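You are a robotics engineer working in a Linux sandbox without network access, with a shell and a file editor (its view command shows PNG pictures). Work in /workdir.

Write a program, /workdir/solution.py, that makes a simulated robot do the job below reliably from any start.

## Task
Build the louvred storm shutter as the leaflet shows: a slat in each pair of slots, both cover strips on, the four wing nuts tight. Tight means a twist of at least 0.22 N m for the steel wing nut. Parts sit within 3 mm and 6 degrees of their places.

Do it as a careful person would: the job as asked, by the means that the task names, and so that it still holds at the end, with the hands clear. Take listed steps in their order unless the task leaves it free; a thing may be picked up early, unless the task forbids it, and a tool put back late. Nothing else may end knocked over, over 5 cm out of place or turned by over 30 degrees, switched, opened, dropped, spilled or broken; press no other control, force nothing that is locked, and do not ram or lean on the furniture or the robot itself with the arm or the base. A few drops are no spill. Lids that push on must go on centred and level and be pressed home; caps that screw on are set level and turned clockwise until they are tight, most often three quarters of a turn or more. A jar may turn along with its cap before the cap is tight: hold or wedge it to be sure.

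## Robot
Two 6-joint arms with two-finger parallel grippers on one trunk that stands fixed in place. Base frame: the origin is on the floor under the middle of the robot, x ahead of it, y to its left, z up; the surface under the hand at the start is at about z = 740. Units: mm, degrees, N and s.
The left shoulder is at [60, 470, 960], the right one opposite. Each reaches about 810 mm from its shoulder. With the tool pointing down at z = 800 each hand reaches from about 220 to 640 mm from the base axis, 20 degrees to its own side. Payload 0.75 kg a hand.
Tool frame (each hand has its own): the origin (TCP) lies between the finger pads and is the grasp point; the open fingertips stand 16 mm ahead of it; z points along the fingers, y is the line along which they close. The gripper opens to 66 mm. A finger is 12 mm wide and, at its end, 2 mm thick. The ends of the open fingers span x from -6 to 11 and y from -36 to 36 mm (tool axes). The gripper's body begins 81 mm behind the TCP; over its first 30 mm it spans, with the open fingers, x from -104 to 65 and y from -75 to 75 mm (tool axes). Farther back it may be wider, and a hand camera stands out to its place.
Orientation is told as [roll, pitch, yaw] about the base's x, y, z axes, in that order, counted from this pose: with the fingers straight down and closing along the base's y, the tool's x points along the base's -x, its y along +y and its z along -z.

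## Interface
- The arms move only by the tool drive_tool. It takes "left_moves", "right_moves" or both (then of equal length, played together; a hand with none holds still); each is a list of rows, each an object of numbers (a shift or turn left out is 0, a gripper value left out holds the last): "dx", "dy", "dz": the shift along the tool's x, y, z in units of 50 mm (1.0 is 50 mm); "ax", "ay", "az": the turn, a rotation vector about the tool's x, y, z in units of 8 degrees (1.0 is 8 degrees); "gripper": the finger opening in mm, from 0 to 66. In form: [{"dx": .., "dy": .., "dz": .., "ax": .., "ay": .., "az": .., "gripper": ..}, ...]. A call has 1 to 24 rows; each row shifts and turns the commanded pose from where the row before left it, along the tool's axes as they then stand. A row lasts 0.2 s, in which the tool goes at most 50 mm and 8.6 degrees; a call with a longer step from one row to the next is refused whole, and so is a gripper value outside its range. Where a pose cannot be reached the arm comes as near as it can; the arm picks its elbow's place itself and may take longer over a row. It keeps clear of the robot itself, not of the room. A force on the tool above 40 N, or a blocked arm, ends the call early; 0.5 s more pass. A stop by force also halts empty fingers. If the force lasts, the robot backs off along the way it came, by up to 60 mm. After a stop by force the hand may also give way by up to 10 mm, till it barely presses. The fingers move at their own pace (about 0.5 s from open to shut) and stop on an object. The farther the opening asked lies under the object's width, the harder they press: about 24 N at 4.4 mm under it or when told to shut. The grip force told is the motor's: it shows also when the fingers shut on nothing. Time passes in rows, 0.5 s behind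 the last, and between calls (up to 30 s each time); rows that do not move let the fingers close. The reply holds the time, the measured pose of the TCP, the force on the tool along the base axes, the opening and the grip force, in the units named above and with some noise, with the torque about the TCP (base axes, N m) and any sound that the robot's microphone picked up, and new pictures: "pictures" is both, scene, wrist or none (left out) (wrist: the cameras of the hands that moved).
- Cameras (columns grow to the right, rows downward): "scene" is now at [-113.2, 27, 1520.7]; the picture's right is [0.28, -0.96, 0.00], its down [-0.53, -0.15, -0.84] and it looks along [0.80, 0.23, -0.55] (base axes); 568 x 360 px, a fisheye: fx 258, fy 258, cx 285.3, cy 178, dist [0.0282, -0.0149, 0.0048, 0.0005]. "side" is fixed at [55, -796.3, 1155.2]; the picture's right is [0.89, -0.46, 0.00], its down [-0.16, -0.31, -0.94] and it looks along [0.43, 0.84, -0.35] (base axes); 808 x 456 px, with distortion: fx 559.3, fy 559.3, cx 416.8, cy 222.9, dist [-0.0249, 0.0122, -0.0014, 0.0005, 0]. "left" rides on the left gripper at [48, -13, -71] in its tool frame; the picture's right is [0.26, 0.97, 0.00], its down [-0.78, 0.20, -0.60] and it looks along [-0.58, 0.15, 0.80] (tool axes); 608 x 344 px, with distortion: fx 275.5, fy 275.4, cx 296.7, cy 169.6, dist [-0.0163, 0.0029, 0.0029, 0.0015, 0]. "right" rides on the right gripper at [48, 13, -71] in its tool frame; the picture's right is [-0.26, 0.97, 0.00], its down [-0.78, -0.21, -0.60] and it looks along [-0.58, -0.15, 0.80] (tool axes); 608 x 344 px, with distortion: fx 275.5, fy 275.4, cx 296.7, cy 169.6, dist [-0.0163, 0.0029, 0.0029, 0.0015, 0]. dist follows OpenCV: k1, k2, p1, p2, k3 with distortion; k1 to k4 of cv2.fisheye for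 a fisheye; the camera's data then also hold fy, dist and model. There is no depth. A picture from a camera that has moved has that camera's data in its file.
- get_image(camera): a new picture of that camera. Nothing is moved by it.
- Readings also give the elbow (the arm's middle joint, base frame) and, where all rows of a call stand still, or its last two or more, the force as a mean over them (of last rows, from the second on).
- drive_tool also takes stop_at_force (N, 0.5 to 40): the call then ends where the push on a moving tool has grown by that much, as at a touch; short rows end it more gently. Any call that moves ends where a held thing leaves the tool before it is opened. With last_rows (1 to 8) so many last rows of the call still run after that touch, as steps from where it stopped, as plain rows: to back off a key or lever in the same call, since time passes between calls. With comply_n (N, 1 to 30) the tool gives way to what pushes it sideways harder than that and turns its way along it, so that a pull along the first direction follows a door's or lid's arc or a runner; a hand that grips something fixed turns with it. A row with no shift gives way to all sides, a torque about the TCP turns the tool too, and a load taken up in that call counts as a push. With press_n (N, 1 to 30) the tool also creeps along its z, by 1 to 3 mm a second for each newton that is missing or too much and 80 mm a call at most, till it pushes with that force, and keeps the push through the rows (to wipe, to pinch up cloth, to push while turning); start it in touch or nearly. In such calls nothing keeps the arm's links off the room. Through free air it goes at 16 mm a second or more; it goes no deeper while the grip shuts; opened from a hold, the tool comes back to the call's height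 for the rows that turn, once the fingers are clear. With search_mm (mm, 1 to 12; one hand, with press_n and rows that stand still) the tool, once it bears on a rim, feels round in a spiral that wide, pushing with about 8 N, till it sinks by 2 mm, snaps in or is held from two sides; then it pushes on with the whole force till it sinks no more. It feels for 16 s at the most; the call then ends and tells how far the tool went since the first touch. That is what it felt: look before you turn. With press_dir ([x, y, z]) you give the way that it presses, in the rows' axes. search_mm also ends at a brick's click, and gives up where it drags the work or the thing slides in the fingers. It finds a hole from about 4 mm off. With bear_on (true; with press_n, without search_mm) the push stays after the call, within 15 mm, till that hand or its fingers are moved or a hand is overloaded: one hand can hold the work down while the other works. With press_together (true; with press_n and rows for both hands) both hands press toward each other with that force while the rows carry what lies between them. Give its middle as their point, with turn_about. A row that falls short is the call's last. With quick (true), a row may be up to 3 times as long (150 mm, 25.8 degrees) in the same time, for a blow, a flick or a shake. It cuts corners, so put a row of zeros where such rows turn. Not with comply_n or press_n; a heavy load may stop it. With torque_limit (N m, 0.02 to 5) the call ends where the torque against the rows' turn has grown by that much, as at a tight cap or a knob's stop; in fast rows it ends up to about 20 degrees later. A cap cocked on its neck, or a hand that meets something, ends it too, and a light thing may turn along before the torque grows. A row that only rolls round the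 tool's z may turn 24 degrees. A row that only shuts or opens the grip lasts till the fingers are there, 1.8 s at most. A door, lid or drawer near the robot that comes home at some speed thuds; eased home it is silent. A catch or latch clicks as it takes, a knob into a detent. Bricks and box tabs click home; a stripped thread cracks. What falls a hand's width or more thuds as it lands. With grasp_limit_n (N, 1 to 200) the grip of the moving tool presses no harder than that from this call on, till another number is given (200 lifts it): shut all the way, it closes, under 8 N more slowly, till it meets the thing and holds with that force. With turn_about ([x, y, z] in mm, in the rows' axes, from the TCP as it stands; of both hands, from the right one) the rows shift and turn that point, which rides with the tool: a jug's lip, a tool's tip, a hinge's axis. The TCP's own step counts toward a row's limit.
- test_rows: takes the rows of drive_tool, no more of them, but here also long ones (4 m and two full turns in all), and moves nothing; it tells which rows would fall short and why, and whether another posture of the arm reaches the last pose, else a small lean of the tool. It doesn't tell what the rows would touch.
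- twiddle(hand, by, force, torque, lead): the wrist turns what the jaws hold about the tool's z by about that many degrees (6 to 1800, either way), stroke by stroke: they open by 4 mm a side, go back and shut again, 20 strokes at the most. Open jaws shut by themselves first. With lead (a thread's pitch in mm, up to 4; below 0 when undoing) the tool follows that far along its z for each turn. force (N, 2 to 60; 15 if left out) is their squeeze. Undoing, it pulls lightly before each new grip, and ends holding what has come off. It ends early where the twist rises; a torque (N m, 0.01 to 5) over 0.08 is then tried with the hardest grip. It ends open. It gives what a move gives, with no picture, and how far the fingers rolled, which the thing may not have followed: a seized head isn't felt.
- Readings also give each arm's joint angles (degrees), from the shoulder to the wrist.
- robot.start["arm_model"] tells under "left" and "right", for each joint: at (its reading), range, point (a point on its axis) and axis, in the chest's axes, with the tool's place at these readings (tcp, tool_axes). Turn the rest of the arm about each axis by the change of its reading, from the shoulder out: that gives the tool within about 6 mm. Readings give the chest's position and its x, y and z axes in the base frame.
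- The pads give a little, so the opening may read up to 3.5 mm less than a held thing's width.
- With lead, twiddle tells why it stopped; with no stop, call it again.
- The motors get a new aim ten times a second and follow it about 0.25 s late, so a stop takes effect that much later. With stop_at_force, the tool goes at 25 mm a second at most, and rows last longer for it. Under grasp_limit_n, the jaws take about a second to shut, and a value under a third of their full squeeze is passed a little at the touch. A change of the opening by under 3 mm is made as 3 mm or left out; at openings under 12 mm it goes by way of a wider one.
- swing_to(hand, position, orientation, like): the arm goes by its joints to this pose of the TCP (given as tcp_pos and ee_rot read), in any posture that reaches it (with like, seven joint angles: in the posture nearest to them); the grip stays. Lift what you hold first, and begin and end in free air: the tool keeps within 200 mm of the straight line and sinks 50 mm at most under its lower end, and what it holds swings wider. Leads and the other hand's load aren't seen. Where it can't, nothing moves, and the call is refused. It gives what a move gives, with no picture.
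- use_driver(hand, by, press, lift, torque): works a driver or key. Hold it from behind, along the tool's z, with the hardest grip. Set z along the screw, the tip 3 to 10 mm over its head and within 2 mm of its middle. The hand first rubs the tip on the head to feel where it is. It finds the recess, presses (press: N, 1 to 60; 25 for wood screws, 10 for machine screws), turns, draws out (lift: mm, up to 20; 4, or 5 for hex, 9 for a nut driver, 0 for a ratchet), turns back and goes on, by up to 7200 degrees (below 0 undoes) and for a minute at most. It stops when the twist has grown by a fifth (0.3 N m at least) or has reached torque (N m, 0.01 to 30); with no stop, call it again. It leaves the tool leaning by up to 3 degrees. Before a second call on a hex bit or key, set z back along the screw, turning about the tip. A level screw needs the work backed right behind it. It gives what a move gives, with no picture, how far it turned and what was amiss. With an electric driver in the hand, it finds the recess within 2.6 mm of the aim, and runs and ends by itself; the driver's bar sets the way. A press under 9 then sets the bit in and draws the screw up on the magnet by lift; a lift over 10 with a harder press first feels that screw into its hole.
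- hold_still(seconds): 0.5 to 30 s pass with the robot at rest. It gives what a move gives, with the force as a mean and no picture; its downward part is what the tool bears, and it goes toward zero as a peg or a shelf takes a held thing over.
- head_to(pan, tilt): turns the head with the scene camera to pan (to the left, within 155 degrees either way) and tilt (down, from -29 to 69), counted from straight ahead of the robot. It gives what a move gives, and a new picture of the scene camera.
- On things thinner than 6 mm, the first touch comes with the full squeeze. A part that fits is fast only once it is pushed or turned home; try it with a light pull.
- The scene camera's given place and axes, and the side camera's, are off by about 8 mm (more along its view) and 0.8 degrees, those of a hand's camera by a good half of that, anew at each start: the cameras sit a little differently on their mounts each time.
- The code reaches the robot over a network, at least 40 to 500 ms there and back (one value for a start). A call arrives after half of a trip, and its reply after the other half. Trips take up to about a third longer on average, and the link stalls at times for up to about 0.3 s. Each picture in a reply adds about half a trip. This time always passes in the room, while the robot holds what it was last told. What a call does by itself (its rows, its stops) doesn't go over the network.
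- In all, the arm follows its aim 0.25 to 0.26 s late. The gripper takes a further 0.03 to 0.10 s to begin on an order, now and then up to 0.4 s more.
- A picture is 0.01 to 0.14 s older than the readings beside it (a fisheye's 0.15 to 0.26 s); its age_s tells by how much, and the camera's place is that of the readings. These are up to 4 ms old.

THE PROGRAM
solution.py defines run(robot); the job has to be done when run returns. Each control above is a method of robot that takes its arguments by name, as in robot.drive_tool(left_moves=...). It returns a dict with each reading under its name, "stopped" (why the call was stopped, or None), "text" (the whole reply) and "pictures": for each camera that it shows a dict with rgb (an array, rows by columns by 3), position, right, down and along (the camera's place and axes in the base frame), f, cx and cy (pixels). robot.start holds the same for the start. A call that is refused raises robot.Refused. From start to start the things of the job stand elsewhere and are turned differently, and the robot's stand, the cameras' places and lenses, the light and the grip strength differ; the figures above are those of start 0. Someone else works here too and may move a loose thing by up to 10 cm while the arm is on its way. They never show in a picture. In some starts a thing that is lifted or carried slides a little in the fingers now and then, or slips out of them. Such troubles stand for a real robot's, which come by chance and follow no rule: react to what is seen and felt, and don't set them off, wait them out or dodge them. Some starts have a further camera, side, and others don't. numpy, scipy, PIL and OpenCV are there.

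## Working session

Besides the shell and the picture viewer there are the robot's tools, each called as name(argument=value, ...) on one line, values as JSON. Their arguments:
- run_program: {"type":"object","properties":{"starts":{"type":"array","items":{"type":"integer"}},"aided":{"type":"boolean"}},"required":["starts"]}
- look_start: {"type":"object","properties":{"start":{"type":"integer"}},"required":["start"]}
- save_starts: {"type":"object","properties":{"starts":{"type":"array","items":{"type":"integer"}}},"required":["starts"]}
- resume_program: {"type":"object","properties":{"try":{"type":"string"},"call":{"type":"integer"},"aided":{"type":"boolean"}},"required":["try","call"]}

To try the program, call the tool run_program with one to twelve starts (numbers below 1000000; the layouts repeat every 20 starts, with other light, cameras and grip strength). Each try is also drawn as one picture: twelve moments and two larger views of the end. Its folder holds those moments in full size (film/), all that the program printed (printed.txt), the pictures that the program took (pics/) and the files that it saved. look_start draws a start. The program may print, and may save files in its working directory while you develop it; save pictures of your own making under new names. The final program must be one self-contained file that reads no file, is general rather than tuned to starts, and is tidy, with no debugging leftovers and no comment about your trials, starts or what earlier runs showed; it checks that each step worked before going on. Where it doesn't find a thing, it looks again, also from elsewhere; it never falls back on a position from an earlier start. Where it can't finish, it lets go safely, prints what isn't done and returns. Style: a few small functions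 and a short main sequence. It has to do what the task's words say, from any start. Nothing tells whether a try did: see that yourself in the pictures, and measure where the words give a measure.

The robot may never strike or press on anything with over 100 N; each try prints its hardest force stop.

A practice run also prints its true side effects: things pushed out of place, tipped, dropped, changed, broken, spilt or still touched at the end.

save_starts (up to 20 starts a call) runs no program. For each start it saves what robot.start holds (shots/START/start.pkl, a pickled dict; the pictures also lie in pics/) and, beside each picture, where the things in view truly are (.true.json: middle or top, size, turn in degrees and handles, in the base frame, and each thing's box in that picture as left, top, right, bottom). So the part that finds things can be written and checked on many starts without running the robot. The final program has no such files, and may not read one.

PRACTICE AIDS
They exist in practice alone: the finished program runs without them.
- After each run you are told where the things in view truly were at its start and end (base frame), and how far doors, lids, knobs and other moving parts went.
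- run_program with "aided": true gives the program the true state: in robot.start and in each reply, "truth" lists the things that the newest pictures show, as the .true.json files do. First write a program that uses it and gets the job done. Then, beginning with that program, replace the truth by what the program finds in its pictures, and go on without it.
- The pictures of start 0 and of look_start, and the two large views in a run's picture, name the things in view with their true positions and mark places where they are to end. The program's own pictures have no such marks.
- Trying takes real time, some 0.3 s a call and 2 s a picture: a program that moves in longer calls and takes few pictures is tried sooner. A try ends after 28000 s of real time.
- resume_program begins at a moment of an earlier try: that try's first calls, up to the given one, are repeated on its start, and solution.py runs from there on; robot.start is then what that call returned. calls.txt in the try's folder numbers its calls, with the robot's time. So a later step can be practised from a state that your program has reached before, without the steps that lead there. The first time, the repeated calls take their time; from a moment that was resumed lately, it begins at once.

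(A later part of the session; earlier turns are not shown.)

```bash
cd /workdir; cat src/g_handling.py src/z_main.py
```

```text
# ---------------------------------------------------------------- taking parts and passing them on
# A path is a list of poses that a part passes through, with a cost; a way is an arm and a grip for a path.

Path = namedtuple("Path", "poses cost part", defaults=(0, None))
Way = namedtuple("Way", "cost arm grip path")
RELAYS = {STRIP: [(shift(x, 0, FRAME_TOP) @ turn(yaw * Z), 0) for x in (-55, -20, 15) for yaw in (90, -90)],
          NUT: [(shift(x, y, z) @ turn(yaw * Z), cost) for x, z, cost in ((-175, 0, 0), (-108, STRIP_TOP, 8)) for y in (-40, 0, 40) for yaw in range(0, 360, 20)]}


def approach(part, height=60):
    return Path([part.pose @ shift(*part.up * back) for back in (height, 15, 0)], 0, part)


def ways(bench, paths, options, margin=3, limit=np.inf, room=6):
    """The easier ways in which these options, each an arm and a grip, can follow a path; the easiest comes first.
    After a failed try the costs get a whim of chance, so that the next try differs."""
    found = []
    for path in paths:
        for arm, grip in options:
            if grip.side is (path.part.up if path.part else Z) and arm.slack(path.poses[-1] @ grip.pose) > margin:
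                postures = np.array([arm.joints_for(pose @ grip.pose) for pose in path.poses])
                slack = min((postures - LOWEST).min(), (HIGHEST - postures).min())
                if slack > margin and np.ptp(postures, axis=0).max() < 90:
                    found.append(Way(path.cost + grip.cost + 12 / slack + RANDOM.uniform(0, bench.whim), arm, grip, path))
    for way in sorted(found, key=lambda way: way.cost):
        if way.cost < limit and all(bench.suits(way.arm, pose @ way.grip.pose, way.grip.opening, way.path.part, room) for pose in way.path.poses):
            limit = min(limit, way.cost + 4)
            yield way


def all_options(arms, kind):
    return [(arm, grip) for arm in arms for grip in kind.grips]


def options_of(found):
    return list({(way.arm, way.grip): None for way in found})


def present_hold(arm):
    """The grip that the arm has; a nut is built in only if it is held firmly by a wing."""
    loose = arm.load.kind is NUT and (arm.opening > 8 or min(NUT.apart(arm.held, inv(grip.hold)) for grip in NUT.grips) > 7)
    return Grip(inv(arm.held), arm.opening, 10, 100 * loose)


def close_on(arm, part, grip):
    """Goes in on a part, shuts the fingers and checks that they hold it."""
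    clear, above, near, goal = (part.pose @ shift(*grip.side * back) @ grip.pose for back in (45, 26, 1, 0))
    tips = [(3.5, y, 16) for y in (-grip.width / 2, grip.width / 2)]
    arm.grip(grip.opening)
    arm.line(above)
    arm.settle(above, 1.5, tips, part.pose[:3, :3] @ grip.side)
    arm.line(near, step=4)
    note("down", untwist(inv(goal) @ arm.pose), arm.force)
    if arm.miss(goal, tips) < 8:
        arm.settle(goal, 0.9, tips, tries=6)
        off = untwist(inv(goal) @ arm.pose)
        arm.grip(0)
        note("grip", part.kind.name, arm.name, off, arm.opening, arm.grip_force, arm.force)
        if max(1, grip.width - 4.5) <= arm.opening < grip.width + 2.5:
            arm.load, arm.held = part, inv(grip.hold @ twist(off * (1, 0, 1, 0, 1, 0)))
            return
        arm.grip(max(grip.opening, arm.opening + 6))
    arm.line(clear)
    raise Failed(f"the fingers miss the {part.kind.name}")


def steady(arm, pose, tolerance):
    """Takes the held part straight to a pose, and settles it there."""
    ends = arm.load.kind.cloud[[arm.load.kind.cloud[:, 0].argmin(), arm.load.kind.cloud[:, 0].argmax()]]
    arm.line(pose @ inv(arm.held))
    return arm.settle(pose @ inv(arm.held), tolerance, apply(arm.held, ends), pose[:3, 2])


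def let_go(arm, back=45):
    """Opens the fingers a little and draws them off the part, the way they came."""
    away = arm.load.pose @ shift(*present_hold(arm).side * back) @ inv(arm.held)
    arm.load = None
    arm.grip(arm.opening + 10)
    arm.line(away)


def pick(bench, way):
    """Has a last look at a loose part, and lifts it if it lies much as was thought."""
    arm, grip, part = way.arm, way.grip, way.path.part
    arm.open()
    arm.travel(way.path.poses[0] @ grip.pose)
    view = arm.look()
    fit = part.kind.search([view], part.pose, (2, 2, 0, 0, 0, 2000 / part.kind.length), 20, reaches=(7, 4, 3, 2.5), screens=bench.things(part), about=part.level)
    sketch(view, [(part.kind, fit.pose)])
    note("last look", part.kind.name, untwist(inv(part.pose) @ fit.pose), fit.hits, fit.share, fit.overall, "grip", untwist(grip.pose @ inv(FINGERTIP)), way.cost)
    if fit.overall < 0.45:
        raise Failed(f"the {part.kind.name} is no longer where it was")
    moved, part.pose = part.kind.apart(part.pose, fit.pose), fit.pose
    if moved > 6:
        return
    close_on(arm, part, grip)
    bench.loose.remove(part)
    under_the_stand = arm.base[0, 3] + STAND[0][1][0] + 25 - apply(part.pose, part.kind.cloud)[:, 0].min()
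    arm.line(shift(z=24) @ arm.pose, step=6)
    if under_the_stand > 0:
        arm.line(shift(under_the_stand) @ arm.pose)


def check_hold(bench, arm):
    """Finds, in views of the other hand's camera, how the part lies in the fingers. If it has slid, one more view must agree."""
    part, kind, before, shots = arm.load, arm.load.kind, arm.held, []
    for _ in range(7):
        shots.append((bench.view(arm.other, part, [view for view, _ in shots[-2:]]), arm.pose))
        sketch(shots[-1][0], [(kind, part.pose)])
        views = [view.moved(arm.pose @ inv(then)) for view, then in shots[-3:]]
        if len(views) > 1:
            pads = dict(screens=bench.screens(arm.other), about=inv(before) @ shift(3.5, 0, 8))
            near = kind.fit(views, part.pose, (2.5, 1.5, 2.5, 1.5, 1.2, 1.2), (8, 5, 3, 2.5, 2), **pads)
            far = kind.search(views, arm.pose @ before, (5, 1.2, 7, 2, 3 + 700 / kind.length, 1.2), 80, reaches=(12, 7, 4, 2.5, 2), **pads)
            fit = near if near.share > 0.55 and near.hits > 0.9 * far.hits else far
            note("hold", kind.name, arm.name, fit is near, untwist(before @ inv(arm.pose @ before) @ fit.pose @ inv(before)), fit.hits, fit.share, fit.overall, "other", near.hits, near.share, far.hits, far.share)
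            if fit.share > 0.55:
                part.pose, arm.held = fit.pose, inv(arm.pose) @ fit.pose
                if fit is near:
                    arm.other.park()
                    return [view for view, _ in shots[-3:]]
    raise Failed(f"the {kind.name} is not to be seen in the hand")


def takings(giver, wanted):
    """The grips in which the other hand has room to take the giver's part, those for wanted ways first;
    each comes with a cost, a twin of the part, and the posture that the taker is to go on to."""
    taker, kind = giver.other, giver.load.kind
    hand = [(inv(giver.held), HAND_BODY + finger_boxes(giver.opening) + finger_boxes(giver.opening + 10))]
    plans = [(way.cost, way.grip, taker.joints_for(way.path.poses[0] @ way.grip.pose)) for way in wanted if way.arm is taker]
    plans += [(grip.cost + 20, grip, taker.rest_posture) for grip in kind.grips if grip.side is Z and grip.hold is grip.pose]
    for (cost, grip, then), twin in itertools.product(plans, kind.twins[:3]):
        tools = [twin @ shift(z=back) @ grip.pose for back in (0, 25, 55)]
        if all(gap(apply(tool, BODY_POINTS), hand) > 25 and gap(apply(tool, finger_points(round(grip.opening))), hand) > 4 for tool in tools):
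            yield cost, twin, grip, then


def meeting(giver, wanted):
    """A pose for the giver's part at which the other hand can take it, the twin of the part that it takes, and its grip."""
    taker, plans, found = giver.other, list(itertools.islice(takings(giver, wanted), 80)), []
    middle, retreat = (giver.base[:3, 3] + taker.base[:3, 3]) / 2, shift(*present_hold(giver).side * 65)
    for trial in range(24000 * bool(plans)):
        place, (roll, pitch, yaw) = RANDOM.uniform((220, -90, -50), (360, 90, 60)), RANDOM.uniform((-60, -70, -90), (60, 70, 90))
        tool = shift(*(middle + place)) @ turn(yaw * Z) @ turn(pitch * Y) @ turn((roll - 60 * giver.side) * X) @ turn(trial * 180 * Z) @ DOWN
        pose, (cost, twin, grip, then) = tool @ giver.held, plans[RANDOM.integers(min(len(plans), 8 + trial // 300))]
        theirs = [pose @ twin @ shift(z=back) @ grip.pose for back in (0, 55)]
        if giver.slack(tool) > 6 and (slack := min(giver.slack(tool), giver.slack(pose @ retreat @ inv(giver.held)), *map(taker.slack, theirs))) > 6:
            points = np.r_[giver.points(tool), taker.points(theirs[0])]
            if (points[:, 2].min() > CRUISE + 5 and gap(points, [giver.leaflet, (giver.base, STAND), (taker.base, STAND)]) > 35
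                    and gap(taker.points(theirs[0]), [(giver.forearm(giver.joints_for(tool)), [FOREARM_BOX])]) > 25):
                travel = abs(giver.joints_for(tool) - giver.q).max() + abs(taker.joints_for(theirs[0]) - then).max()
                found.append((cost + 30 / slack + travel / 40, pose, twin, grip))
        if len(found) > 40:
            break
    return min(found, key=lambda item: item[0])[1:] if found else None


def hand_over(bench, giver, wanted):
    """Passes a part to the other hand, in a grip for one of the wanted ways if that hand has any."""
    taker, part, plan = giver.other, giver.load, meeting(giver, wanted)
    if plan is None:
        lay_aside(bench, giver)
        raise Failed("the hands find no place to meet")
    pose, twin, grip = plan
    note("meet", giver.joints_for(pose @ inv(giver.held)).round(), taker.joints_for(pose @ twin @ grip.pose).round(), untwist(grip.pose @ inv(FINGERTIP)).round())
    giver.travel(pose @ inv(giver.held))
    giver.settle(pose @ inv(giver.held), 4)
    check_hold(bench, giver)
    taker.travel(part.pose @ twin @ shift(z=55) @ grip.pose)
    close_on(taker, Part(part.kind, part.pose @ twin), grip)
    let_go(giver, 65)


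def relays(bench, kind, wanted):
    """The paths to free places from which a part can be taken in a grip for one of the wanted ways."""
    others = [(part.pose, part.kind.boxes) for part in bench.loose]
    paths = [(approach(Part(kind, pose), 40), cost) for pose, cost in RELAYS.get(kind, []) if gap(apply(pose, kind.cloud), others) > 10]
    return [Path(path.poses, cost + way.cost) for path, cost in paths for way in itertools.islice(ways(bench, [path], options_of(wanted)), 1)]


def lay_aside(bench, arm):
    """Lowers what a hand holds onto a free spot of the table, and lets it go."""
    things = bench.things() + bench.rack + [(bench.frame, [((-126, -184, 0), (126, 184, STUD_TOP))]), arm.leaflet, (arm.base, STAND)]
    for spot in sorted(grid((-210, -540), (150, 540), 30), key=lambda spot: norm(spot - arm.pose[:2, 3])):
        low = shift(*(spot - arm.load.pose[:2, 3]), -arm.points(arm.pose)[:, 2].min()) @ arm.pose
        if arm.slack(low) > 2 and gap(arm.points(low), things) > 30:
            arm.travel(shift(z=20) @ low)
            arm.line(low, step=4)
            return let_go(arm)


def put_down(bench, arm, paths):
    """Lays the held part at the end of one of the paths."""
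    part, way = arm.load, next(ways(bench, paths, [(arm, present_hold(arm))], 1.5), None)
    if way is None:
        lay_aside(bench, arm)
        raise Failed(f"there is no place to lay the {part.kind.name} for another grip")
    above, _, place = way.path.poses
    arm.travel(arm.pose_at(arm.raised(above @ inv(arm.held))))
    check_hold(bench, arm)
    arm.line(above @ inv(arm.held))
    steady(arm, place @ shift(z=6), 1.5)
    arm.line(place @ shift(z=-1) @ inv(arm.held), step=3)
    note("laid", untwist(inv(place) @ part.pose), arm.force)
    let_go(arm)
    part.pose[2] = place[2]
    bench.loose.append(part)


def pickings(bench, kind, wanted):
    """Ways to take a loose part: in a grip for a wanted way, else in one that leads to a relay, else in any.
    Parts that lie astray come first, and so do nuts beside the frame, since those on the studs would stand in the way later."""
    parts = [part for part in bench.loose if part.kind is kind]
    urgent = [part for part in parts if part.astray or kind is NUT and gap(part.pose[None, :3, 3], [(bench.frame, FRAME_BARS)]) < 65]
    for sources in ([approach(part) for part in group] for group in (urgent, parts) if group):
        yield from ways(bench, sources, options_of(wanted))
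        paths = relays(bench, kind, wanted)
        yield from ways(bench, sources, options_of(way for arm in bench.arms for way in ways(bench, paths, all_options([arm], kind))))
        for room in (6, 1):
            yield from ways(bench, sources, all_options(bench.arms, kind), room=room)
    raise Failed(f"no {kind.name} is within reach")


def bring(bench, kind, paths):
    """Gets a part into a hand that can take it along one of the paths; returns that way."""
    tidied = copy.copy(bench)
    tidied.loose = [part for part in bench.loose if not part.astray]
    good = list(ways(tidied, paths, all_options(bench.arms, kind)))
    if not good:
        raise Failed(f"no hand reaches the place of the {kind.name}")
    for _ in range(9):
        arm = next((arm for arm in bench.arms if arm.load), None)
        if arm is None:
            pick(bench, next(pickings(bench, kind, good)))
        elif way := next(ways(bench, paths, [(arm, present_hold(arm))], 1.5, good[0].cost + 6), None):
            return way
        elif kind is SLAT or present_hold(arm).side is Y:
            hand_over(bench, arm, good)
        else:
            put_down(bench, arm, relays(bench, kind, good))
    raise Failed(f"no grip on the {kind.name} suits its place")


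def line_up(bench, kind, paths):
    """Brings a part to the start of one of the paths, with its lie in the fingers measured; returns the arm and the path's poses."""
    for _ in range(3):
        way = bring(bench, kind, paths)
        arm = way.arm
        arm.travel(way.path.poses[0] @ inv(arm.held))
        arm.settle(way.path.poses[0] @ inv(arm.held), 4)
        bench.follow_frame(arm.other, check_hold(bench, arm))
        if any(ways(bench, [way.path], [(arm, present_hold(arm))], 1, 100)):
            return arm, [bench.frame @ pose for pose in way.path.poses]
    raise Failed(f"the {kind.name} keeps sliding in the fingers")


# ---------------------------------------------------------------- the job


def prepare(bench, robot):
    """Finds the frame, and then where the hands truly are."""
    for arm in bench.arms:
        arm.follow([arm.rest_posture], gripper=66)
    view, frame = find_frame(robot)
    leaflet = find_leaflet(view, frame)
    for arm in bench.arms:
        arm.base, arm.leaflet = inv(frame) @ arm.shoulder, leaflet
    for arm in bench.arms:
        calibrate(arm)


def persist(bench, step, place):
    """Tries a step until it works, and tells whether it did; with empty hands, each new try begins with a new look at the table."""
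    for tries in range(4):
        try:
            bench.whim = 1.5 * tries
            if (tries or not bench.loose) and not any(arm.load for arm in bench.arms):
                bench.survey()
            step(bench, place)
            return True
        except Failed as trouble:
            note("FAILED", step.__name__, place, trouble)
            print(f"A try has failed: {trouble}.")
    return False


def withdraw(bench):
    """Empties the hands and takes them clear of the work."""
    for arm in sorted(bench.arms, key=lambda arm: not arm.load):
        try:
            if arm.load:
                lay_aside(bench, arm)
            arm.park()
        except (Failed, arm.robot.Refused) as trouble:
            print(f"The {arm.name} hand is not clear: {trouble}.")


def run(robot):
    stages = [("slat", fit_slat, list(SLOTS)), ("cover strip", fit_strip, list(STRIPS)), ("wing nut", fit_nut, list(STUDS))]
    bench = Bench(robot)
    try:
        prepare(bench, robot)
        for name, step, places in stages:
            for place in places * 2:
                if place in places and persist(bench, step, place):
                    places.remove(place)
            if places:
                raise Failed(f"a {name} cannot be fitted")
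        print("The shutter is built.")
    except (Failed, robot.Refused) as trouble:
        print(f"Stopped, because {trouble}. Not done: " + ", ".join(f"the {name} at {place}" for name, _, places in stages for place in places))
    withdraw(bench)
```

```bash
cd /workdir; cat src/h_steps.py src/e_calib.py
```

```text
# ---------------------------------------------------------------- the steps

TWIST, PITCH = 0.4, 1.25


def carry(arm, *poses, step=3):
    arm.line(*(pose @ inv(arm.held) for pose in poses), step=step)
    note("carry", untwist(inv(poses[-1]) @ arm.load.pose), arm.force)


def is_seated(bench, part, spread, slant):
    """Whether a part shows at its place in the frame."""
    arm, views = bench.nearer_arm(part.pose), []
    for _ in range(2):
        views = [bench.view(arm, part, views, slant)]
        if part.kind is SLAT:
            bench.follow_frame(arm, views)
        fit = part.kind.fit(views, bench.frame @ part.pose, spread, (6, 4, 2.5, 2), bench.screens(arm, part))
        note("seated", part.kind.name, untwist(inv(bench.frame @ part.pose) @ fit.pose), fit.hits, fit.overall)
        sketch(views[0], [(part.kind, fit.pose)])
        if fit.overall > 0.6 and part.kind.apart(fit.pose, bench.frame @ part.pose) < (2.5 if part.kind is SLAT else 5):
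            return True
    return False


def release_home(bench, arm, seat, depth, spread, slant):
    """Lets the held part slide to its seat, and helps it with the shut fingers if it sticks."""
    part, way = Part(arm.load.kind, seat), arm.load.pose
    pushed = shift(*(bench.frame @ seat - way)[:3, 3]) @ way
    above, home = (pushed @ shift(z=depth + z) @ inv(arm.held) for z in (45, -3))
    let_go(arm)
    bench.built.append(part)
    for _ in range(3):
        if is_seated(bench, part, spread, slant):
            return
        note("NOT SEATED")
        arm.grip(0)
        arm.travel(above)
        arm.settle(above, 1)
        arm.line(home, above, step=4)
    bench.built.remove(part)
    raise Failed(f"the {part.kind.name} does not sit in its place")


def slat_paths(seat):
    """One end dips into its slot and leans on the slot's end; then the other end follows. The fingers stop short of the seat.
    The aim is a little low, since the slots' lower lips guide the slat in."""
    def at(end, aside, low, back, tilt):
        corner = shift(99 * end, 0, -24)
        return seat @ shift(aside * end, -low, back) @ corner @ turn(tilt * end * Y) @ inv(corner)

    stages = ((-2.5, 1.4, 90, 3.5), (-2.5, 1.4, 60, 3.5), (-2.5, 1.4, 46, 3.5), (4, 2.4, 46, 3.5), (3.5, 2.4, 44, 0))
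    return [Path([at(end, *stage) @ turn(flip * Z) for stage in (*stages, (1, 0, short, 0))], short - 25)
            for end in (1, -1) for short in (25, 30, 35) for flip in (0, 180)]


def strip_paths(x):
    """A strip that the arm cannot reach when level is rolled towards the robot."""
    return [Path([shift(x, 0, STUD_TOP + z) @ turn(-roll * Y) @ turn(yaw * Z) for z in (20, 2.5, -6 if roll else -19)], roll)
            for roll in (0, 6, 12, 17, 22) for yaw in (90, -90)]


def fit_slat(bench, slot):
    seat = shift(0, slot, 23.3) @ turn(45 * X)
    arm, (start, mouth, dipped, leaning, level, end) = line_up(bench, SLAT, slat_paths(seat))
    ok = steady(arm, mouth, 1)
    note("mouth", ok, untwist(inv(mouth) @ arm.load.pose))
    for stage in ((dipped,), (leaning, level), (end,)):
        carry(arm, *stage, step=2.5)
        if SLAT.apart(arm.load.pose, stage[-1]) > 9:
            break
    else:
        check_hold(bench, arm)
        note("in", untwist(inv(end) @ arm.load.pose))
        if SLAT.apart(arm.load.pose, end) < 9:
            return release_home(bench, arm, seat, 17, (0.3, 0.3, 3, 0.3, 1, 0.1), 25)
    carry(arm, arm.load.pose @ shift(z=25), start, step=6)
    raise Failed("the slat does not enter its slots")


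def feel_for(arm, mouth, stride):
    """Holds the part over its mouth, then over places round it, one after the other."""
    for angle in (None, None, 0, 120, 240, 60, 180, 300):
        pose = mouth if angle is None else shift(*turn(angle * Z)[:3, 0] * stride) @ mouth
        ok = steady(arm, pose, 0.6)
        note("mouth", angle, ok, untwist(inv(pose) @ arm.load.pose))
        if arm.load.kind.apart(arm.load.pose, pose) < 5:
            yield pose


def fit_strip(bench, x):
    arm, (start, mouth, end) = line_up(bench, STRIP, strip_paths(x))
    for pose in feel_for(arm, mouth, 0.9):
        carry(arm, shift(z=-9) @ pose, step=2.5)
        if (pose - arm.load.pose)[2, 3] > 5.5:
            carry(arm, end)
            check_hold(bench, arm)
            note("in", untwist(inv(end) @ arm.load.pose))
            if STRIP.apart(arm.load.pose, end) < 6:
                return release_home(bench, arm, shift(x, 0, FRAME_TOP) @ turn(90 * Z), 9.5, (1, 1, 3, 3, 1, 0.3), 70)
            break
    carry(arm, shift(z=25) @ arm.load.pose, start, step=6)
    raise Failed("the cover strip does not go onto its studs")


def nut_paths(stud):
    """The nut comes down on its stud and is turned a little, to catch the thread. It will be tight whole turns later,
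    so the hand should have room to turn it on from there."""
    return [Path([shift(*stud, z) @ turn((yaw - spin) * Z) for z, spin in ((STUD_TOP + 22, 0), (STUD_TOP + 2.5, 0), (STUD_TOP, 30), (STRIP_TOP + 1, end))], (60 - end) / 6)
            for yaw in range(0, 360, 10) for end in (60, 45, 30)]


def is_caught(arm):
    """Pulls lightly on a nut, and tells whether its thread holds it down."""
    low = arm.pose[2, 3]
    for _ in range(15):
        arm.nudge(2 * Z)
        note("  pull", arm.pose[2, 3] - low, arm.force)
        if arm.force[2] < -5.5 or arm.pose[2, 3] > low + 4:
            break
    return arm.force[2] < -5.5


def start_nut(bench, stud):
    arm, (start, mouth, *_) = line_up(bench, NUT, nut_paths(stud))
    for pose in feel_for(arm, mouth, 1.5):
        pressed = [shift(z=-6) @ pose @ turn(-spin * Z) for spin in range(0, 31, 5)]
        carry(arm, pressed[0], step=2)
        carry(arm, *pressed[1:])
        low = arm.load.pose
        note("low", (inv(bench.frame) @ low)[:3, 3])
        if is_caught(arm):
            carry(arm, low)
            nut = Part(NUT, shift(*stud, STUD_TOP - 1) @ turn(heading((inv(bench.frame) @ low)[:2, 0]) * Z))
            let_go(arm)
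            bench.built.append(nut)
            return nut
        carry(arm, shift(z=7) @ low)
    carry(arm, start)
    raise Failed("the wing nut does not catch its thread")


def find_on_stud(bench, nut):
    """Looks whether a nut sits on its stud, and how high."""
    arm, views, best = bench.nearer_arm(nut.pose), [], 0
    for _ in range(4):
        views = [*views[-1:], bench.view(arm, nut, views[-1:], 60)]
        if len(views) == 2:
            bench.follow_frame(arm, views)
            guesses = [shift(*nut.pose[:2, 3], z) @ turn(yaw * Z) for z in (STRIP_TOP + 1, STUD_TOP - 2) for yaw in range(0, 180, 15)]
            fits = [NUT.fit(views, bench.frame @ guess, (1.2, 1.2, 3, 1, 1, 10), (8, 5, 3, 2.5), bench.screens(arm, nut)) for guess in guesses]
            fit = max(fits, key=lambda fit: fit.hits)
            seen, best = inv(bench.frame) @ fit.pose, max(best, fit.share)
            note("on stud", untwist(inv(nut.pose) @ seen), seen[2, 3], heading(seen[:2, 0]) % 180, fit.hits, fit.share, fit.overall)
            sketch(views[1], [(NUT, fit.pose)])
            if fit.share > 0.6 and norm((seen - nut.pose)[:2, 3]) < 3:
                nut.pose = shift(*nut.pose[:2, 3], np.clip(seen[2, 3], STRIP_TOP, STUD_TOP)) @ turn(heading(seen[:2, 0]) * Z)
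                return
    if best < 0.45:
        bench.built.remove(nut)
    raise Failed("the wing nut does not show on its stud")


def arc_for(bench, nut):
    """The arm that can swing farthest round a nut with a finger on either side, and its tool's poses, 4 degrees apart."""
    found, foot = [], shift(*(bench.frame @ nut.pose)[:2, 3], STRIP_TOP + 4.5)
    for arm, lean, flip in itertools.product(bench.arms, (0, 12, 22, 30, 36, 41, 46), (0, 180)):
        pinch = shift(*np.array([-6, 0, 3.6]) * np.sin(np.radians(lean))) @ turn(lean * Y) @ turn(flip * Z) @ FINGERTIP
        circle = [foot @ turn(-yaw * Z) @ pinch for yaw in range(0, 360, 4)]
        usable, arc = [bench.suits(arm, pose, 54, nut) for pose in circle], []
        for pose, fits in zip(circle * 2, usable * 2):
            smooth = arc and abs(arm.joints_for(pose) - arm.joints_for(arc[-1])).max() < 20
            arc = [*arc[-69:], pose] if fits and smooth else [pose] * int(fits)
            if len(arc) > 8:
                found.append((4 * len(arc) - lean / 2 + min(arm.slack(arc[0]), arm.slack(pose), 20) / 8, arm, arc))
    if not found:
        raise Failed("no hand can turn the wing nut")
    return max(found, key=lambda item: item[0])[1:]


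def straddle(arm, pose):
    """Sets the open fingers down on either side of a nut."""
    arm.travel(shift(z=30) @ pose)
    arm.grip(54)
    arm.settle(shift(z=30) @ pose, 2)
    arm.line(pose, step=5)


def stroke(arm, arc, axis):
    """Pinches a nut and swings it along an arc, in small steps once it resists; tells whether it comes to the twist that is wanted."""
    postures, twists = np.array([arm.joints_for(pose) for pose in arc]), [0]
    ok = arm.settle(arc[0], 1.8, tries=10)
    note("  pinch", ok, len(arc), (arm.pose - arc[0])[:3, 3])
    if arm.grip(0) > 10:
        arm.follow([*postures[2:-1:2], postures[-1]], torque_limit=TWIST / 2)
    step = norm(postures - arm.q, axis=1).argmin()
    note("  swing", step, "torque" in (arm.reply["stopped"] or ""), untwist(inv(arm.pose_at(postures[step])) @ arm.pose), arm.opening, arm.grip_force, arm.torque, arm.force)
    for q in postures[step + 1:]:
        if arm.opening < 10 or min(twists[-2:]) > TWIST:
            break
        arm.follow([q])
        twists.append(arm.torque + np.cross((arm.pose[:3, 3] - axis) @ arm.base[:3, :3] / 1000, arm.force)[2])
        note("  tw", len(twists) - 1, 0, untwist(inv(arm.pose_at(q)) @ arm.pose), arm.opening, arm.grip_force, arm.torque, twists[-1], arm.force)
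    return min(twists[-2:]) > TWIST


def spin_home(bench, nut):
    """Turns a nut on, stroke by stroke, and tells whether it has come tight. The first pinch is placed so as not to undo it."""
    (arm, arc), place = arc_for(bench, nut), bench.frame @ nut.pose
    first = np.argmax([abs(wrap(heading(place[:2, 0]) - heading(pose[:2, 1]) - 120, 180)) < 40 for pose in arc[:-5]])
    note("arc", arm.name, len(arc), arc[0][:3, 2], first)
    straddle(arm, arc[first])
    for _ in range(round(120 * ((nut.pose[2, 3] - STRIP_TOP) / PITCH + 1.5) / len(arc))):
        if tight := stroke(arm, arc[first:], place[:3, 3]):
            break
        first = 0
        if arm.opening < 10:
            straddle(arm, arc[0])
        else:
            arm.grip(54)
            arm.settle(arc[-1], 4.5)
            arm.follow([arm.joints_for(pose) for pose in (*arc[:0:-2], arc[0])])
    arm.grip(min(54, arm.opening + 12))
    arm.line(shift(z=30) @ arm.pose)
    return tight


def fit_nut(bench, stud):
    nut, tight = next((part for part in bench.built if norm(part.pose[:2, 3] - stud) < 1), None) or start_nut(bench, stud), False
    for _ in range(6):
        find_on_stud(bench, nut)
        if tight and nut.pose[2, 3] < STRIP_TOP + 1.3:
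            return
        tight = spin_home(bench, nut)
    raise Failed("the wing nut does not get tight")


# ---------------------------------------------------------------- calibration on the frame

FRAME = Model(frame_edges(), FRAME_BARS, TEAL)
FREE = (50, 50, 50, 10, 10, 10)


def is_teal(rgb):
    return (rgb @ np.float32(TEAL) > 0.25 * rgb[..., 1] + 2).astype(np.float32)


def find_frame(robot):
    """A view of the head camera, and the frame's pose in the base frame that it shows."""
    for pan, tilt in ((0, 52), (20, 60), (-20, 42)):
        picture = robot.head_to(pan=pan, tilt=tilt)["pictures"]["scene"]
        view = View(picture, told_pose(picture))
        low, step = np.array([100, -600]), 4
        teal = mosaic([view], [is_teal(view.rgb)], low, (900, 600), TABLE + 30, step)
        ring = np.ones((252 // step, 368 // step), np.float32)
        ring[12:-12, 10:-10] = -0.3
        score, middle, yaw = best_places(teal, ring, range(-40, 41, 2))[0]
        if score > 0.5:
            rough = shift(*(low + step * middle), TABLE) @ turn(yaw * Z)
            return view, FRAME.fit([view], rough, (20, 20, 0, 0, 0, 3), (4, 3, 2, 2)).pose
    raise Failed("the frame is not to be seen")


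def find_leaflet(view, frame):
    """The room that the leaflet takes up."""
    low, step = frame[:2, 3] + (140, -400), 4
    pale = mosaic([view], [np.sign(view.against_table()[0] - 0.16) * (1 - is_teal(view.rgb))], low, low + (200, 800), TABLE, step)
    foot = np.pad(np.ones((3, 416 // step), np.float32), ((3, 0), (4, 4)), constant_values=-1)
    score, middle, yaw = best_places(pale, foot, range(-24, 25))[0]
    pose = inv(frame) @ shift(*(low + step * middle), TABLE) @ turn(yaw * Z)
    note("leaflet", untwist(pose)[[0, 1, 5]], score)
    return (pose, LEAFLET_BOXES) if score > 0.7 else BEHIND_THE_FRAME


def frame_in(view):
    """The frame's fit in a hand camera's picture whose pose may be several degrees off."""
    small = cv2.resize(view.rgb, None, fx=0.25, fy=0.25, interpolation=cv2.INTER_AREA)
    free = cv2.resize(view.covered, small.shape[1::-1], interpolation=cv2.INTER_NEAREST) == 0
    teal, best = np.pad((2 * is_teal(small) - 1) * free, 12), (-np.inf, None)
    for roll in (-6, -3, 0, 3, 6):
        rolled = view.pose @ turn(roll * Z) @ inv(view.pose)
        _, score, _, place = cv2.minMaxLoc(cv2.matchTemplate(teal, np.float32(view.outline([(rolled, FRAME_BARS)], 0.25)), cv2.TM_CCORR))
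        if score > best[0]:
            pan, tilt = np.degrees((np.array(place) - 12) * 3.6 / view.lens["f"])
            best = (score, view.pose @ turn((-tilt, pan, 0)) @ inv(view.pose) @ rolled)
    return FRAME.fit([view], best[1], FREE, (14, 10, 7, 5, 3, 2.5, 2.5))


def calibration_postures(arm, count):
    """Postures, as unlike each other as can be, in which the hand's camera has a good view of the frame."""
    random, lens, things, found = np.random.default_rng(0), arm.lens, arm.tall_things(), []
    while len(found) < 120:
        roll, pitch, yaw = random.uniform((-50, -35, -130), (50, 40, 130))
        pose = shift(*random.uniform((-260, -300, 130), (20, 300, 270))) @ turn(yaw * Z) @ turn(pitch * Y) @ turn(roll * X) @ DOWN
        lens.pose = pose @ arm.mount
        if arm.slack(pose) > 6 and lens.pose[2, 3] > 170 and arm.room(arm.joints_for(pose), things) > 35:
            pixels = lens.project(FRAME.points[::8])
            if (lens.inside(pixels) & (sample(lens.covered, pixels[None])[0] == 0)).mean() > 0.5:
                found.append(arm.joints_for(pose))
    found = np.array(found)
    scaled, chosen = found / found.std(0), [0]
    while len(chosen) < count:
        chosen.append(norm(scaled[:, None] - scaled[chosen], axis=2).min(1).argmax())
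    rest, order = [found[i] for i in chosen], [arm.q]
    while rest:
        order.append(rest.pop(int(np.argmin([abs(q - order[-1]).max() for q in rest]))))
    return order[1:]


def solve_calibration(arm, sightings, base, mount):
    """Fits the arm's base, joint zeros and camera mount to sightings (joints, view, fit); returns their misfits."""
    spread = np.repeat([20, 2, 3, 4, 0.5], [3, 3, 6, 3, 3])
    floor = np.diag(np.repeat([0.3, 0.05], 3) ** 2)
    cameras = [inv(fit.pose) @ view.pose for _, view, fit in sightings]
    weights = []
    for camera, (_, _, fit) in zip(cameras, sightings):
        carry = np.stack([untwist(inv(camera) @ twist(1e-3 * e) @ camera) * 1e3 for e in np.eye(6)], 1)
        doubt = carry @ inv(fit.information + 1e-4 * np.eye(6)) @ carry.T
        weights.append(np.linalg.cholesky(inv(doubt + floor)).T)

    def misfit(x):
        arm.base, arm.zero, arm.mount = base @ twist(x[:6]), x[6:12], mount @ twist(x[12:])
        errors = [w @ untwist(inv(arm.pose_at(s[0]) @ arm.mount) @ camera) for s, camera, w in zip(sightings, cameras, weights)]
        return np.concatenate([*errors, x / spread])

    solution = least_squares(misfit, np.zeros(18), loss="soft_l1", x_scale=spread, ftol=1e-4)
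    return norm(misfit(solution.x)[:-18].reshape(-1, 6), axis=1)


def calibrate(arm):
    """Finds where the hand truly is, from views of the frame in many postures."""
    base, mount, shots = arm.base, arm.mount, []
    for q in calibration_postures(arm, 16):
        arm.travel(arm.pose_at(q))
        view = arm.look()
        shots.append((arm.q, view))
    for sight in (frame_in, frame_in, lambda view: FRAME.fit([view], np.eye(4), FREE, (4, 2.5, 2))):
        sightings = [(q, view, sight(view)) for q, view in shots]
        good = [s for s in sightings if s[2].share > 0.5 and s[2].hits > 100]
        if len(good) < 3:
            raise Failed(f"the {arm.name} hand's camera does not find the frame")
        misfits = solve_calibration(arm, good, base, mount)
        for q, view in shots:
            view.pose = arm.pose_at(q) @ arm.mount
        note("calib", arm.name, len(good), np.median(misfits), misfits.max())
    note(arm.zero, untwist(inv(base) @ arm.base), untwist(inv(mount) @ arm.mount))
    if np.median(misfits) > 4 or len(good) < 8:
        raise Failed(f"the {arm.name} arm's views of the frame do not agree")
```

```bash
cd /workdir; cat src/c_vision.py; cat dev.py drv_all.py ana.py
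```

```text
# ---------------------------------------------------------------- pictures

# A fitted pose; how many edge points bear it out, their share along the part's worse axis and in all; how firmly they fix it.
Fit = namedtuple("Fit", "pose hits share overall information")
Match = namedtuple("Match", "points indices pixels normals weights")


class View:
    """A picture, with the pose of its camera in the world."""

    def __init__(self, picture, pose):
        self.lens, self.pose = picture, pose
        self.rgb = cv2.GaussianBlur(picture["rgb"].astype(np.float32), (0, 0), 0.7)
        self.height, self.width = self.rgb.shape[:2]
        soft = cv2.GaussianBlur(self.rgb, (0, 0), 1.2)
        most, least = soft.max(2), soft.min(2)
        black = ((most < 85) & (most - least < 0.3 * most + 2)).astype(np.uint8)
        block = np.ones((5, 5))
        self.covered = cv2.dilate(cv2.morphologyEx(black, cv2.MORPH_OPEN, block), block)

    def moved(self, by):
        view = copy.copy(self)
        view.pose = by @ self.pose
        return view

    def project(self, points):
        """Pixels of world points; what lies far out of view lands outside the picture."""
        p, lens, k = apply(inv(self.pose), points), self.lens, self.lens["dist"]
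        x, y = (p[..., i] / np.maximum(p[..., 2], 1e-3) for i in (0, 1))
        r2 = x * x + y * y + 1e-12
        if lens["model"] == "fisheye":
            t = np.arctan(np.sqrt(r2))
            gain = t * (1 + k[0] * t**2 + k[1] * t**4 + k[2] * t**6 + k[3] * t**8) / np.sqrt(r2)
            u, v = x * gain, y * gain
        else:
            near = r2 < 4
            r2 = np.minimum(r2, 4)
            gain = 1 + k[0] * r2 + k[1] * r2**2 + k[4] * r2**3
            u = x * gain + near * (2 * k[2] * x * y + k[3] * (r2 + 2 * x * x))
            v = y * gain + near * (2 * k[3] * x * y + k[2] * (r2 + 2 * y * y))
        return np.stack([u * lens["f"] + lens["cx"], v * lens["fy"] + lens["cy"]], -1).clip(-5e3, 5e3)

    def inside(self, pixels, margin=3):
        return np.all((pixels > margin) & (pixels < np.array([self.width, self.height]) - 1 - margin), -1)

    def shows(self, point):
        pixel = self.project(point)
        return self.inside(pixel) and not self.covered[int(pixel[1]), int(pixel[0])]

    def outline(self, things, scale=1.0):
        """The shape of things, each a pose and its boxes, in the picture shrunk by scale."""
        mask = np.zeros((round(self.height * scale), round(self.width * scale)), np.uint8)
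        for pose, boxes in things:
            for low, high in boxes:
                points = apply(pose, grid(low, high, 10))
                local = apply(inv(self.pose), points)
                points = points[(local[:, 2] > 3) & (abs(local[:, :2]).max(1) < 2 * local[:, 2])]
                if len(points) > 2:
                    corners = np.round(((self.project(points) + 0.5) * scale - 0.5) * 16).astype(np.int32)
                    cv2.fillConvexPoly(mask, cv2.convexHull(corners), 1, cv2.LINE_8, 4)
        return mask

    def against_table(self):
        """How much bluer and how much brighter than the brown table each pixel is, as logarithms."""
        red, green, blue = np.moveaxis(np.log(self.rgb + 5), 2, 0)
        brown = (self.covered == 0) & (blue < red - 0.2) & (green < red - 0.15)
        return [image - (np.median(image[brown]) if brown.any() else 0) for image in (blue - red, green)]


def sample(image, pixels):
    u, v = pixels[..., 0].astype(np.float32), pixels[..., 1].astype(np.float32)
    return cv2.remap(image, u, v, cv2.INTER_LINEAR, borderMode=cv2.BORDER_REPLICATE)


def told_pose(picture):
    """The camera's pose in the base frame, as the picture tells it."""
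    u, _, vt = np.linalg.svd(np.c_[picture["right"], picture["down"], picture["along"]])
    pose = shift(*picture["position"])
    pose[:3, :3] = u @ vt
    return pose


def hidden(eye, points, boxes):
    """Which points a box (low corner, high corner) hides from the eye."""
    ray = points - eye + 1e-9
    low, high = np.moveaxis(np.array(boxes, float), 1, 0)[:, :, None]
    a, b = (low + 0.8 - eye) / ray, (high - 0.8 - eye) / ray
    enter, leave = np.minimum(a, b).max(2), np.maximum(a, b).min(2)
    return ((enter < leave) & (enter < 1) & (enter > 0)).any(0)


class Model:
    """A part as points on its edges, each with the edge's direction and the normals of its two faces.
    The radius rounds the edges; on a part with shine, an edge of the wrong colour still counts that much."""

    def __init__(self, edges, boxes, colour, step=4, radius=0, shine=0):
        rows = []
        for a, b, *normals in np.array(edges, float):
            length = norm(b - a)
            count = max(1, round(length / step))
            trim = min(2.0, 0.3 * length) / length
            parts = np.linspace(trim, 1 - trim, count) if count > 1 else [0.5]
            rows += [[a + (b - a) * t, (b - a) / length, *unit(np.array(normals))] for t in parts]
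        self.points, self.along, self.first, self.second = np.moveaxis(np.array(rows), 1, 0)
        self.crosswise = abs(self.along[:, 0]) < 0.7
        self.boxes, self.colour, self.radius, self.shine = boxes, np.array(colour, np.float32), radius, shine

    def visible(self, view, pose, screens=()):
        """Which edge points are in view, where they show on the part, and the direction that leads into their brighter face."""
        eye = apply(inv(pose), view.pose[:3, 3])
        sight = unit(eye - self.points)
        facing = np.array([(sight * n).sum(1) for n in (self.first, self.second)])
        points = self.points + self.radius * (unit(abs(facing[1:].T) * self.first + abs(facing[:1].T) * self.second) - self.first - self.second)
        world = apply(pose, points)
        seen = (facing.max(0) > 0.1) & view.inside(view.project(world))
        for screen_pose, boxes in [(pose, self.boxes), *screens]:
            seen[seen] = ~hidden(apply(inv(screen_pose), view.pose[:3, 3]), apply(inv(screen_pose), world[seen]), boxes)
        light = np.where(facing > 0.03, [self.first @ pose[2, :3], self.second @ pose[2, :3]], -9)
        seen &= abs(light[0] - light[1]) > 0.3
        first_wins = (light[0] > light[1])[:, None]
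        own, other = np.where(first_wins, self.first, self.second), np.where(first_wins, self.second, self.first)
        return seen, points, own * (own * other).sum(1, keepdims=True) - other

    def insight(self, eye):
        """How much each edge point moves across the line of sight as the part shifts and turns, mm for mm."""
        sight = eye - self.points
        across = np.cross(sight, self.along) / np.square(sight).sum(1, keepdims=True)
        levers = np.sqrt(np.square(self.points).mean(0).sum() - np.square(self.points).mean(0))
        return np.c_[across, np.cross(self.points, across) / levers]

    def match(self, view, pose, reach, screens=()):
        """The edge points in view, each with its index and the pixel, normal and weight of an edge within reach pixels."""
        seen, points, inward = self.visible(view, pose, screens)
        points = points[seen]
        if not len(points):
            return Match(points, np.zeros(0, int), points[:, :2], points[:, :2], np.zeros(0))
        pixels = view.project(apply(pose, points))
        along = unit(view.project(apply(pose, points + 0.3 * self.along[seen])) - pixels)
        normal = along[:, ::-1] * [-1, 1]
        normal *= np.sign(((view.project(apply(pose, points + 0.3 * inward[seen])) - pixels) * normal).sum(1))[:, None]
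        steps = np.arange(-reach - 1, reach + 1.01, 0.5)
        line = pixels[:, None] + steps[:, None] * normal[:, None]
        profile = sum(sample(view.rgb, line + k * along[:, None]) for k in (-1, 0, 1)) / 3
        slope, steps = profile[:, 2:] - profile[:, :-2], steps[1:-1]
        strength = np.clip(6 * slope @ self.colour, self.shine * norm(slope, axis=2), norm(slope, axis=2))
        covered = sample(view.covered, line)[:, 1:-1] > 0
        peak = (strength >= np.roll(strength, 1, 1)) & (strength > np.roll(strength, -1, 1)) & (strength > 3) & ~covered
        peak[:, [0, -1]] = False
        score = np.sqrt(strength) * peak * np.exp(-0.5 * (steps / reach) ** 2)
        row, best = np.arange(len(points)), score.argmax(1).clip(1, len(steps) - 2)
        a, b, c = (strength[row, best + k] for k in (-1, 0, 1))
        offset = steps[best] + 0.5 * np.clip(0.5 * (a - c) / np.minimum(a - 2 * b + c, -1e-6), -0.5, 0.5)
        weight, free = np.minimum(b / 12, 1) * (score[row, best] > 0), ~covered[:, len(steps) // 2]
        return Match(points[free], np.flatnonzero(seen)[free], (pixels + offset[:, None] * normal)[free], normal[free], weight[free])

    def fit(self, views, pose, spread, reaches=(12, 8, 5, 3, 2.5), screens=(), about=np.eye(4), nudge=np.zeros(6)):
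        """The pose that lays the edges on the pictures; spread is how far each freedom of the frame about may be off."""
        prior, moved = 1 / np.square(np.asarray(spread, float) + 1e-4), twist(nudge)
        start, back = pose @ about, inv(about)
        for reach in reaches:
            matches = [self.match(view, start @ moved @ back, reach, screens) for view in views]
            index, weight = np.concatenate([m.indices for m in matches]), np.concatenate([m.weights for m in matches])

            def misfit(by):
                return np.concatenate([((v.project(apply(start @ by @ back, m.points)) - m.pixels) * m.normals).sum(1) for v, m in zip(views, matches)])

            error = misfit(moved)
            slopes = np.stack([(misfit(moved @ twist(0.01 * e)) - error) / 0.01 for e in np.eye(6)], 1)
            for _ in range(3):
                weighted = slopes.T * weight / (1 + (4 * error / reach) ** 2) ** 2
                information = weighted @ slopes
                pull = weighted @ error + prior * untwist(moved)
                moved = moved @ twist(-np.linalg.solve(information + np.diag(prior), pull))
                error = misfit(moved)
        pixels_per_mm = max(view.lens["f"] / norm(view.pose[:3, 3] - pose[:3, 3]) for view in views)
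        hit, crosswise = (abs(error) < 0.8 + 0.5 * pixels_per_mm) & (weight > 0), self.crosswise[index]
        share = min(hit[crosswise == way].sum() / max((crosswise == way).sum(), 10) for way in set(self.crosswise))
        return Fit(start @ moved @ back, hit.sum(), share, hit.sum() / max(len(hit), 20), information)

    def search(self, views, pose, spread, tries=12, **options):
        """The best of fits that begin here and there within the spread."""
        nudges = np.random.default_rng(0).normal(size=(tries, 6)) * spread
        best = self.fit(views, pose, spread, **options)
        for nudge in nudges:
            if best.share > 0.88:
                break
            best = max(best, self.fit(views, pose, spread, nudge=nudge, **options), key=lambda fit: fit.hits * (fit.share + 0.2))
        return best


def mosaic(views, images, low, high, z, step):
    """Images of the views laid on the level plane z, rows along x and columns along y; near views count most."""
    x, y = np.meshgrid(np.arange(low[0], high[0], step), np.arange(low[1], high[1], step), indexing="ij")
    places, total, weights = np.stack([x, y, np.full(x.shape, z)], -1), 0, 1e-6
    for view, image in zip(views, images):
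        pixels = view.project(places)
        weight = view.inside(pixels, 0) * (sample(view.covered, pixels) == 0) * (300 / norm(places - view.pose[:3, 3], axis=2)) ** 4
        total, weights = total + weight * sample(np.float32(image), pixels), weights + weight
    return np.float32(total / weights)


def best_places(image, template, angles):
    """The peaks (score, row and column, angle) at which the template covers the image, the best first."""
    size, best, turned = int(np.hypot(*template.shape)) | 1, np.full(image.shape, -1e9), np.zeros(image.shape)
    for angle in angles:
        matrix = cv2.getRotationMatrix2D(((template.shape[1] - 1) / 2, (template.shape[0] - 1) / 2), float(angle), 1)
        matrix[:, 2] += (size - np.array(template.shape[::-1])) / 2
        cover = cv2.filter2D(image, -1, cv2.warpAffine(template, matrix, (size, size)), borderType=cv2.BORDER_CONSTANT)
        turned[cover > best] = angle
        best = np.maximum(best, cover)
    peaks = np.argwhere(best >= cv2.dilate(best, np.ones((13, 13))))
    found = [(best[tuple(p)] / template.clip(0).sum(), p, turned[tuple(p)]) for p in peaks]
    return sorted(found, key=lambda peak: -peak[0])
"""Development helpers: joins the source parts, logs, checkpoints."""
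import glob, pickle, sys, os, types, numpy as np
np.set_printoptions(suppress=True, linewidth=170, precision=2)
LOG=[None]; CALLS=[0]
def note(*a):
    s=' '.join(str(np.round(x,2)) if isinstance(x,(float,np.ndarray,np.floating)) else str(x) for x in a)
    if LOG[0]: LOG[0].write(f'[{CALLS[0]}] {s}\n'); LOG[0].flush()
    else: print(s)
def load():
    m=types.ModuleType('core'); m.note=note; m.sketch=sketch; sys.modules['core']=m
    for f in sorted(glob.glob('/workdir/src/*.py')): exec(compile(open(f).read(),f,'exec'),m.__dict__)
    m.View.__getstate__=lambda v:{'lens':v.lens,'pose':v.pose}
    def vcopy(v):
        w=object.__new__(m.View); w.__dict__.update(v.__dict__); return w
    m.View.__copy__=vcopy
    m.View.__setstate__=lambda v,d:v.__init__(d['lens'],d['pose'])
    m.Kind.__getstate__=lambda k:{'name':k.name}
    return m
class Spy:
    def __init__(s,robot,calls=0):
        s._r=robot; s.start=robot.start; s.Refused=robot.Refused; CALLS[0]=calls; LOG[0]=open('log.txt','w'); s.last=robot.start
    def __getattr__(s,n):
        def f(**k):
            CALLS[0]+=1; r=getattr(s._r,n)(**k)
            if 'left_tcp_pos' in r: s.last=r
            if r.get('stopped'): note('STOP',n,r['stopped'])
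            if 'sound' in r or 'heard' in r: note('SOUND',r.get('sound'),r.get('heard'))
            return r
        return f
    def __getstate__(s): return {}
    def __setstate__(s,d): pass
def save(name,obj):
    BENCH[0]=obj
    pickle.dump((CALLS[0],obj),open(name+'.pkl','wb')); note('checkpoint',name,CALLS[0])
def restore(path): return pickle.load(open(path,'rb'))
SK=[0]; BENCH=[None]
def sketch(view,items,zoom=2):
    import cv2,core
    im=cv2.resize(view.lens['rgb'][...,::-1],None,fx=zoom,fy=zoom,interpolation=cv2.INTER_CUBIC)
    for m,P in items:
        seen,pts,_=m.visible(view,P)
        for u in view.project(core.apply(P,pts[seen])): cv2.circle(im,tuple(((u+.5)*zoom).astype(int)),1,(0,0,255),-1)
    SK[0]+=1; cv2.imwrite(f'sk{CALLS[0]:04d}_{SK[0]}.jpg',im)
    if BENCH[0]: pickle.dump((view.lens,view.pose,[P for m,P in items],BENCH[0]),open(f'sk{CALLS[0]:04d}_{SK[0]}.pkl','wb'))
def relink(b,robot=None):
    import core
    K={k.name:k for k in vars(core).values() if isinstance(k,core.Kind)}
    for a in b.arms:
        a.robot=robot; b.whim=getattr(b,'whim',0); b.rack=getattr(b,'rack',[])
        if hasattr(a,'bias'): a.command=a.command-a.bias; del a.bias
    for p in b.loose+b.built+[a.load for a in b.arms if a.load]: p.kind=K[p.kind.name]
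    return b
def resume(robot,name):
    t=robot.start['time']
    for f in sorted(glob.glob(f'/workdir/runs/*/{name}.pkl'),reverse=True):
        n,b=restore(f)
        if any(abs(a.reply['time']-t)<4 and np.allclose(a.reply['left_tcp_pos'],robot.start['left_tcp_pos'],atol=5) for a in b.arms):
            for a in b.arms:
                if not hasattr(a,'lens'):
                    import core; from t20 import pic; a.lens=core.View(pic(sorted(glob.glob(os.path.dirname(f)+f'/pics/*{a.name}.png'))[0]),None)
            robot=Spy(robot,n); BENCH[0]=b; note('resumed',f); return robot,relink(b,robot),os.path.dirname(f)
    raise SystemExit(f"no checkpoint {t} {robot.start['left_tcp_pos']} {robot.start['right_tcp_pos']}")
def trace():
    import core
    out=open('trace.txt','w'); send=core.Arm.send
    def f(a,commands,gripper=None,**o):
        goal=commands[-1]+core.sag(commands[-1]); r=send(a,commands,gripper,**o); p=a.pose
        out.write(f"[{CALLS[0]}] {a.name[0]} n{len(commands)} g{gripper} q{np.round(a.q,2)} e{np.round(a.q-goal,2)} p{np.round(p[:3,3],1)} low{a.points(p)[:,2].min():.0f} F{a.force} M{a.reply[a.name+'_moment']} o{a.opening}\n".replace('  ',' ').replace('  ',' ')); out.flush(); return r
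    core.Arm.send=f

def _lens_state(v):
    return {k:x for k,x in v.__dict__.items() if k not in ('rgb',)}
import sys,pickle,traceback; sys.path.insert(0,'/workdir')
import dev; from dev import note,sketch
c=dev.load(); from core import *
def run(robot):
    robot=dev.Spy(robot,0); dev.trace(); p0=c.persist; s0=c.Bench.survey; n=[0,0]
    def persist(b,f,p):
        ok=p0(b,f,p); dev.save(f'step{n[0]}',b); n[0]+=1; return ok
    def survey(b):
        dev.BENCH[0]=b; dev.save(f'presurvey{n[1]}',b); s0(b); note('found',[sum(p.kind is k for p in b.loose) for k in (SLAT,STRIP,NUT)],[(p.kind.name,p.pose[:3,3].round(),p.pose[2,:3].round(2)) for p in b.loose if p.astray]); dev.save(f'survey{n[1]}',b); n[1]+=1
    c.persist=persist; c.Bench.survey=survey
    try: c.run(robot)
    except Exception: note(traceback.format_exc()); print('EXCEPTION')
# offline helpers: views of a finished run in the calibrated world
import dev,pickle,glob,re,os,sys; c=dev.load(); from core import *
from t20 import pic
import numpy as np
def bench_at(run,name):
    n,b=dev.restore(f'{run}/{name}.pkl'); return dev.relink(b)
def nominal(run,arm):
    st=int(run.split('start')[-1])%20
    class R: start=pickle.load(open(f'shots/{st}/start.pkl','rb'))
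    return Arm(R,arm.name).mount
def view_of(run,b,f):
    arm=b.left if 'left' in f else b.right; p=pic(f if '/' in f else f'{run}/pics/{f}')
    q=inverse(inv(arm.shoulder)@told_pose(p)@inv(nominal(run,arm)))
    return View(p,arm.pose_at(q)@arm.mount)
def q_at(run,call,side):
    q=None
    for l in open(f'{run}/trace.txt'):
        m=re.match(r'\[(\d+)\] (.) .*? q\[(.*?)\]',l)
        if int(m[1])<=call and m[2]==side: q=np.array(m[3].split(),float)
    return q
def pics_by_call(run):
    calls=[int(l.split()[0]) for l in open(f'{run}/calls.txt') if 'get_image' in l]
    files=sorted([f for f in glob.glob(f'{run}/pics/*.png') if ('left' in f or 'right' in f) and not os.path.basename(f).startswith('000')],key=lambda f:int(os.path.basename(f).split('_')[0]))
    return dict(zip(calls[::-1],files[::-1]))
def shots(run,pattern='*'):
    out=[]
    for f in sorted(glob.glob(f'{run}/sk{pattern}.pkl')):
        lens,pose,P,b=pickle.load(open(f,'rb')); out.append((f.split('/')[-1][:-4],masked(View(lens,pose),b),P,dev.relink(b)))
    return out
def viewer(v,b): return min(b.arms,key=lambda a:norm((a.pose@a.mount-v.pose)[:3,3]))
def masked(v,b):
    a=viewer(v,b); v.all_black=v.covered.copy()
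    v.covered&=cv2.dilate(v.outline([(a.pose,finger_boxes(a.opening)),*a.other.shape()]),np.ones((17,17))); return v
```

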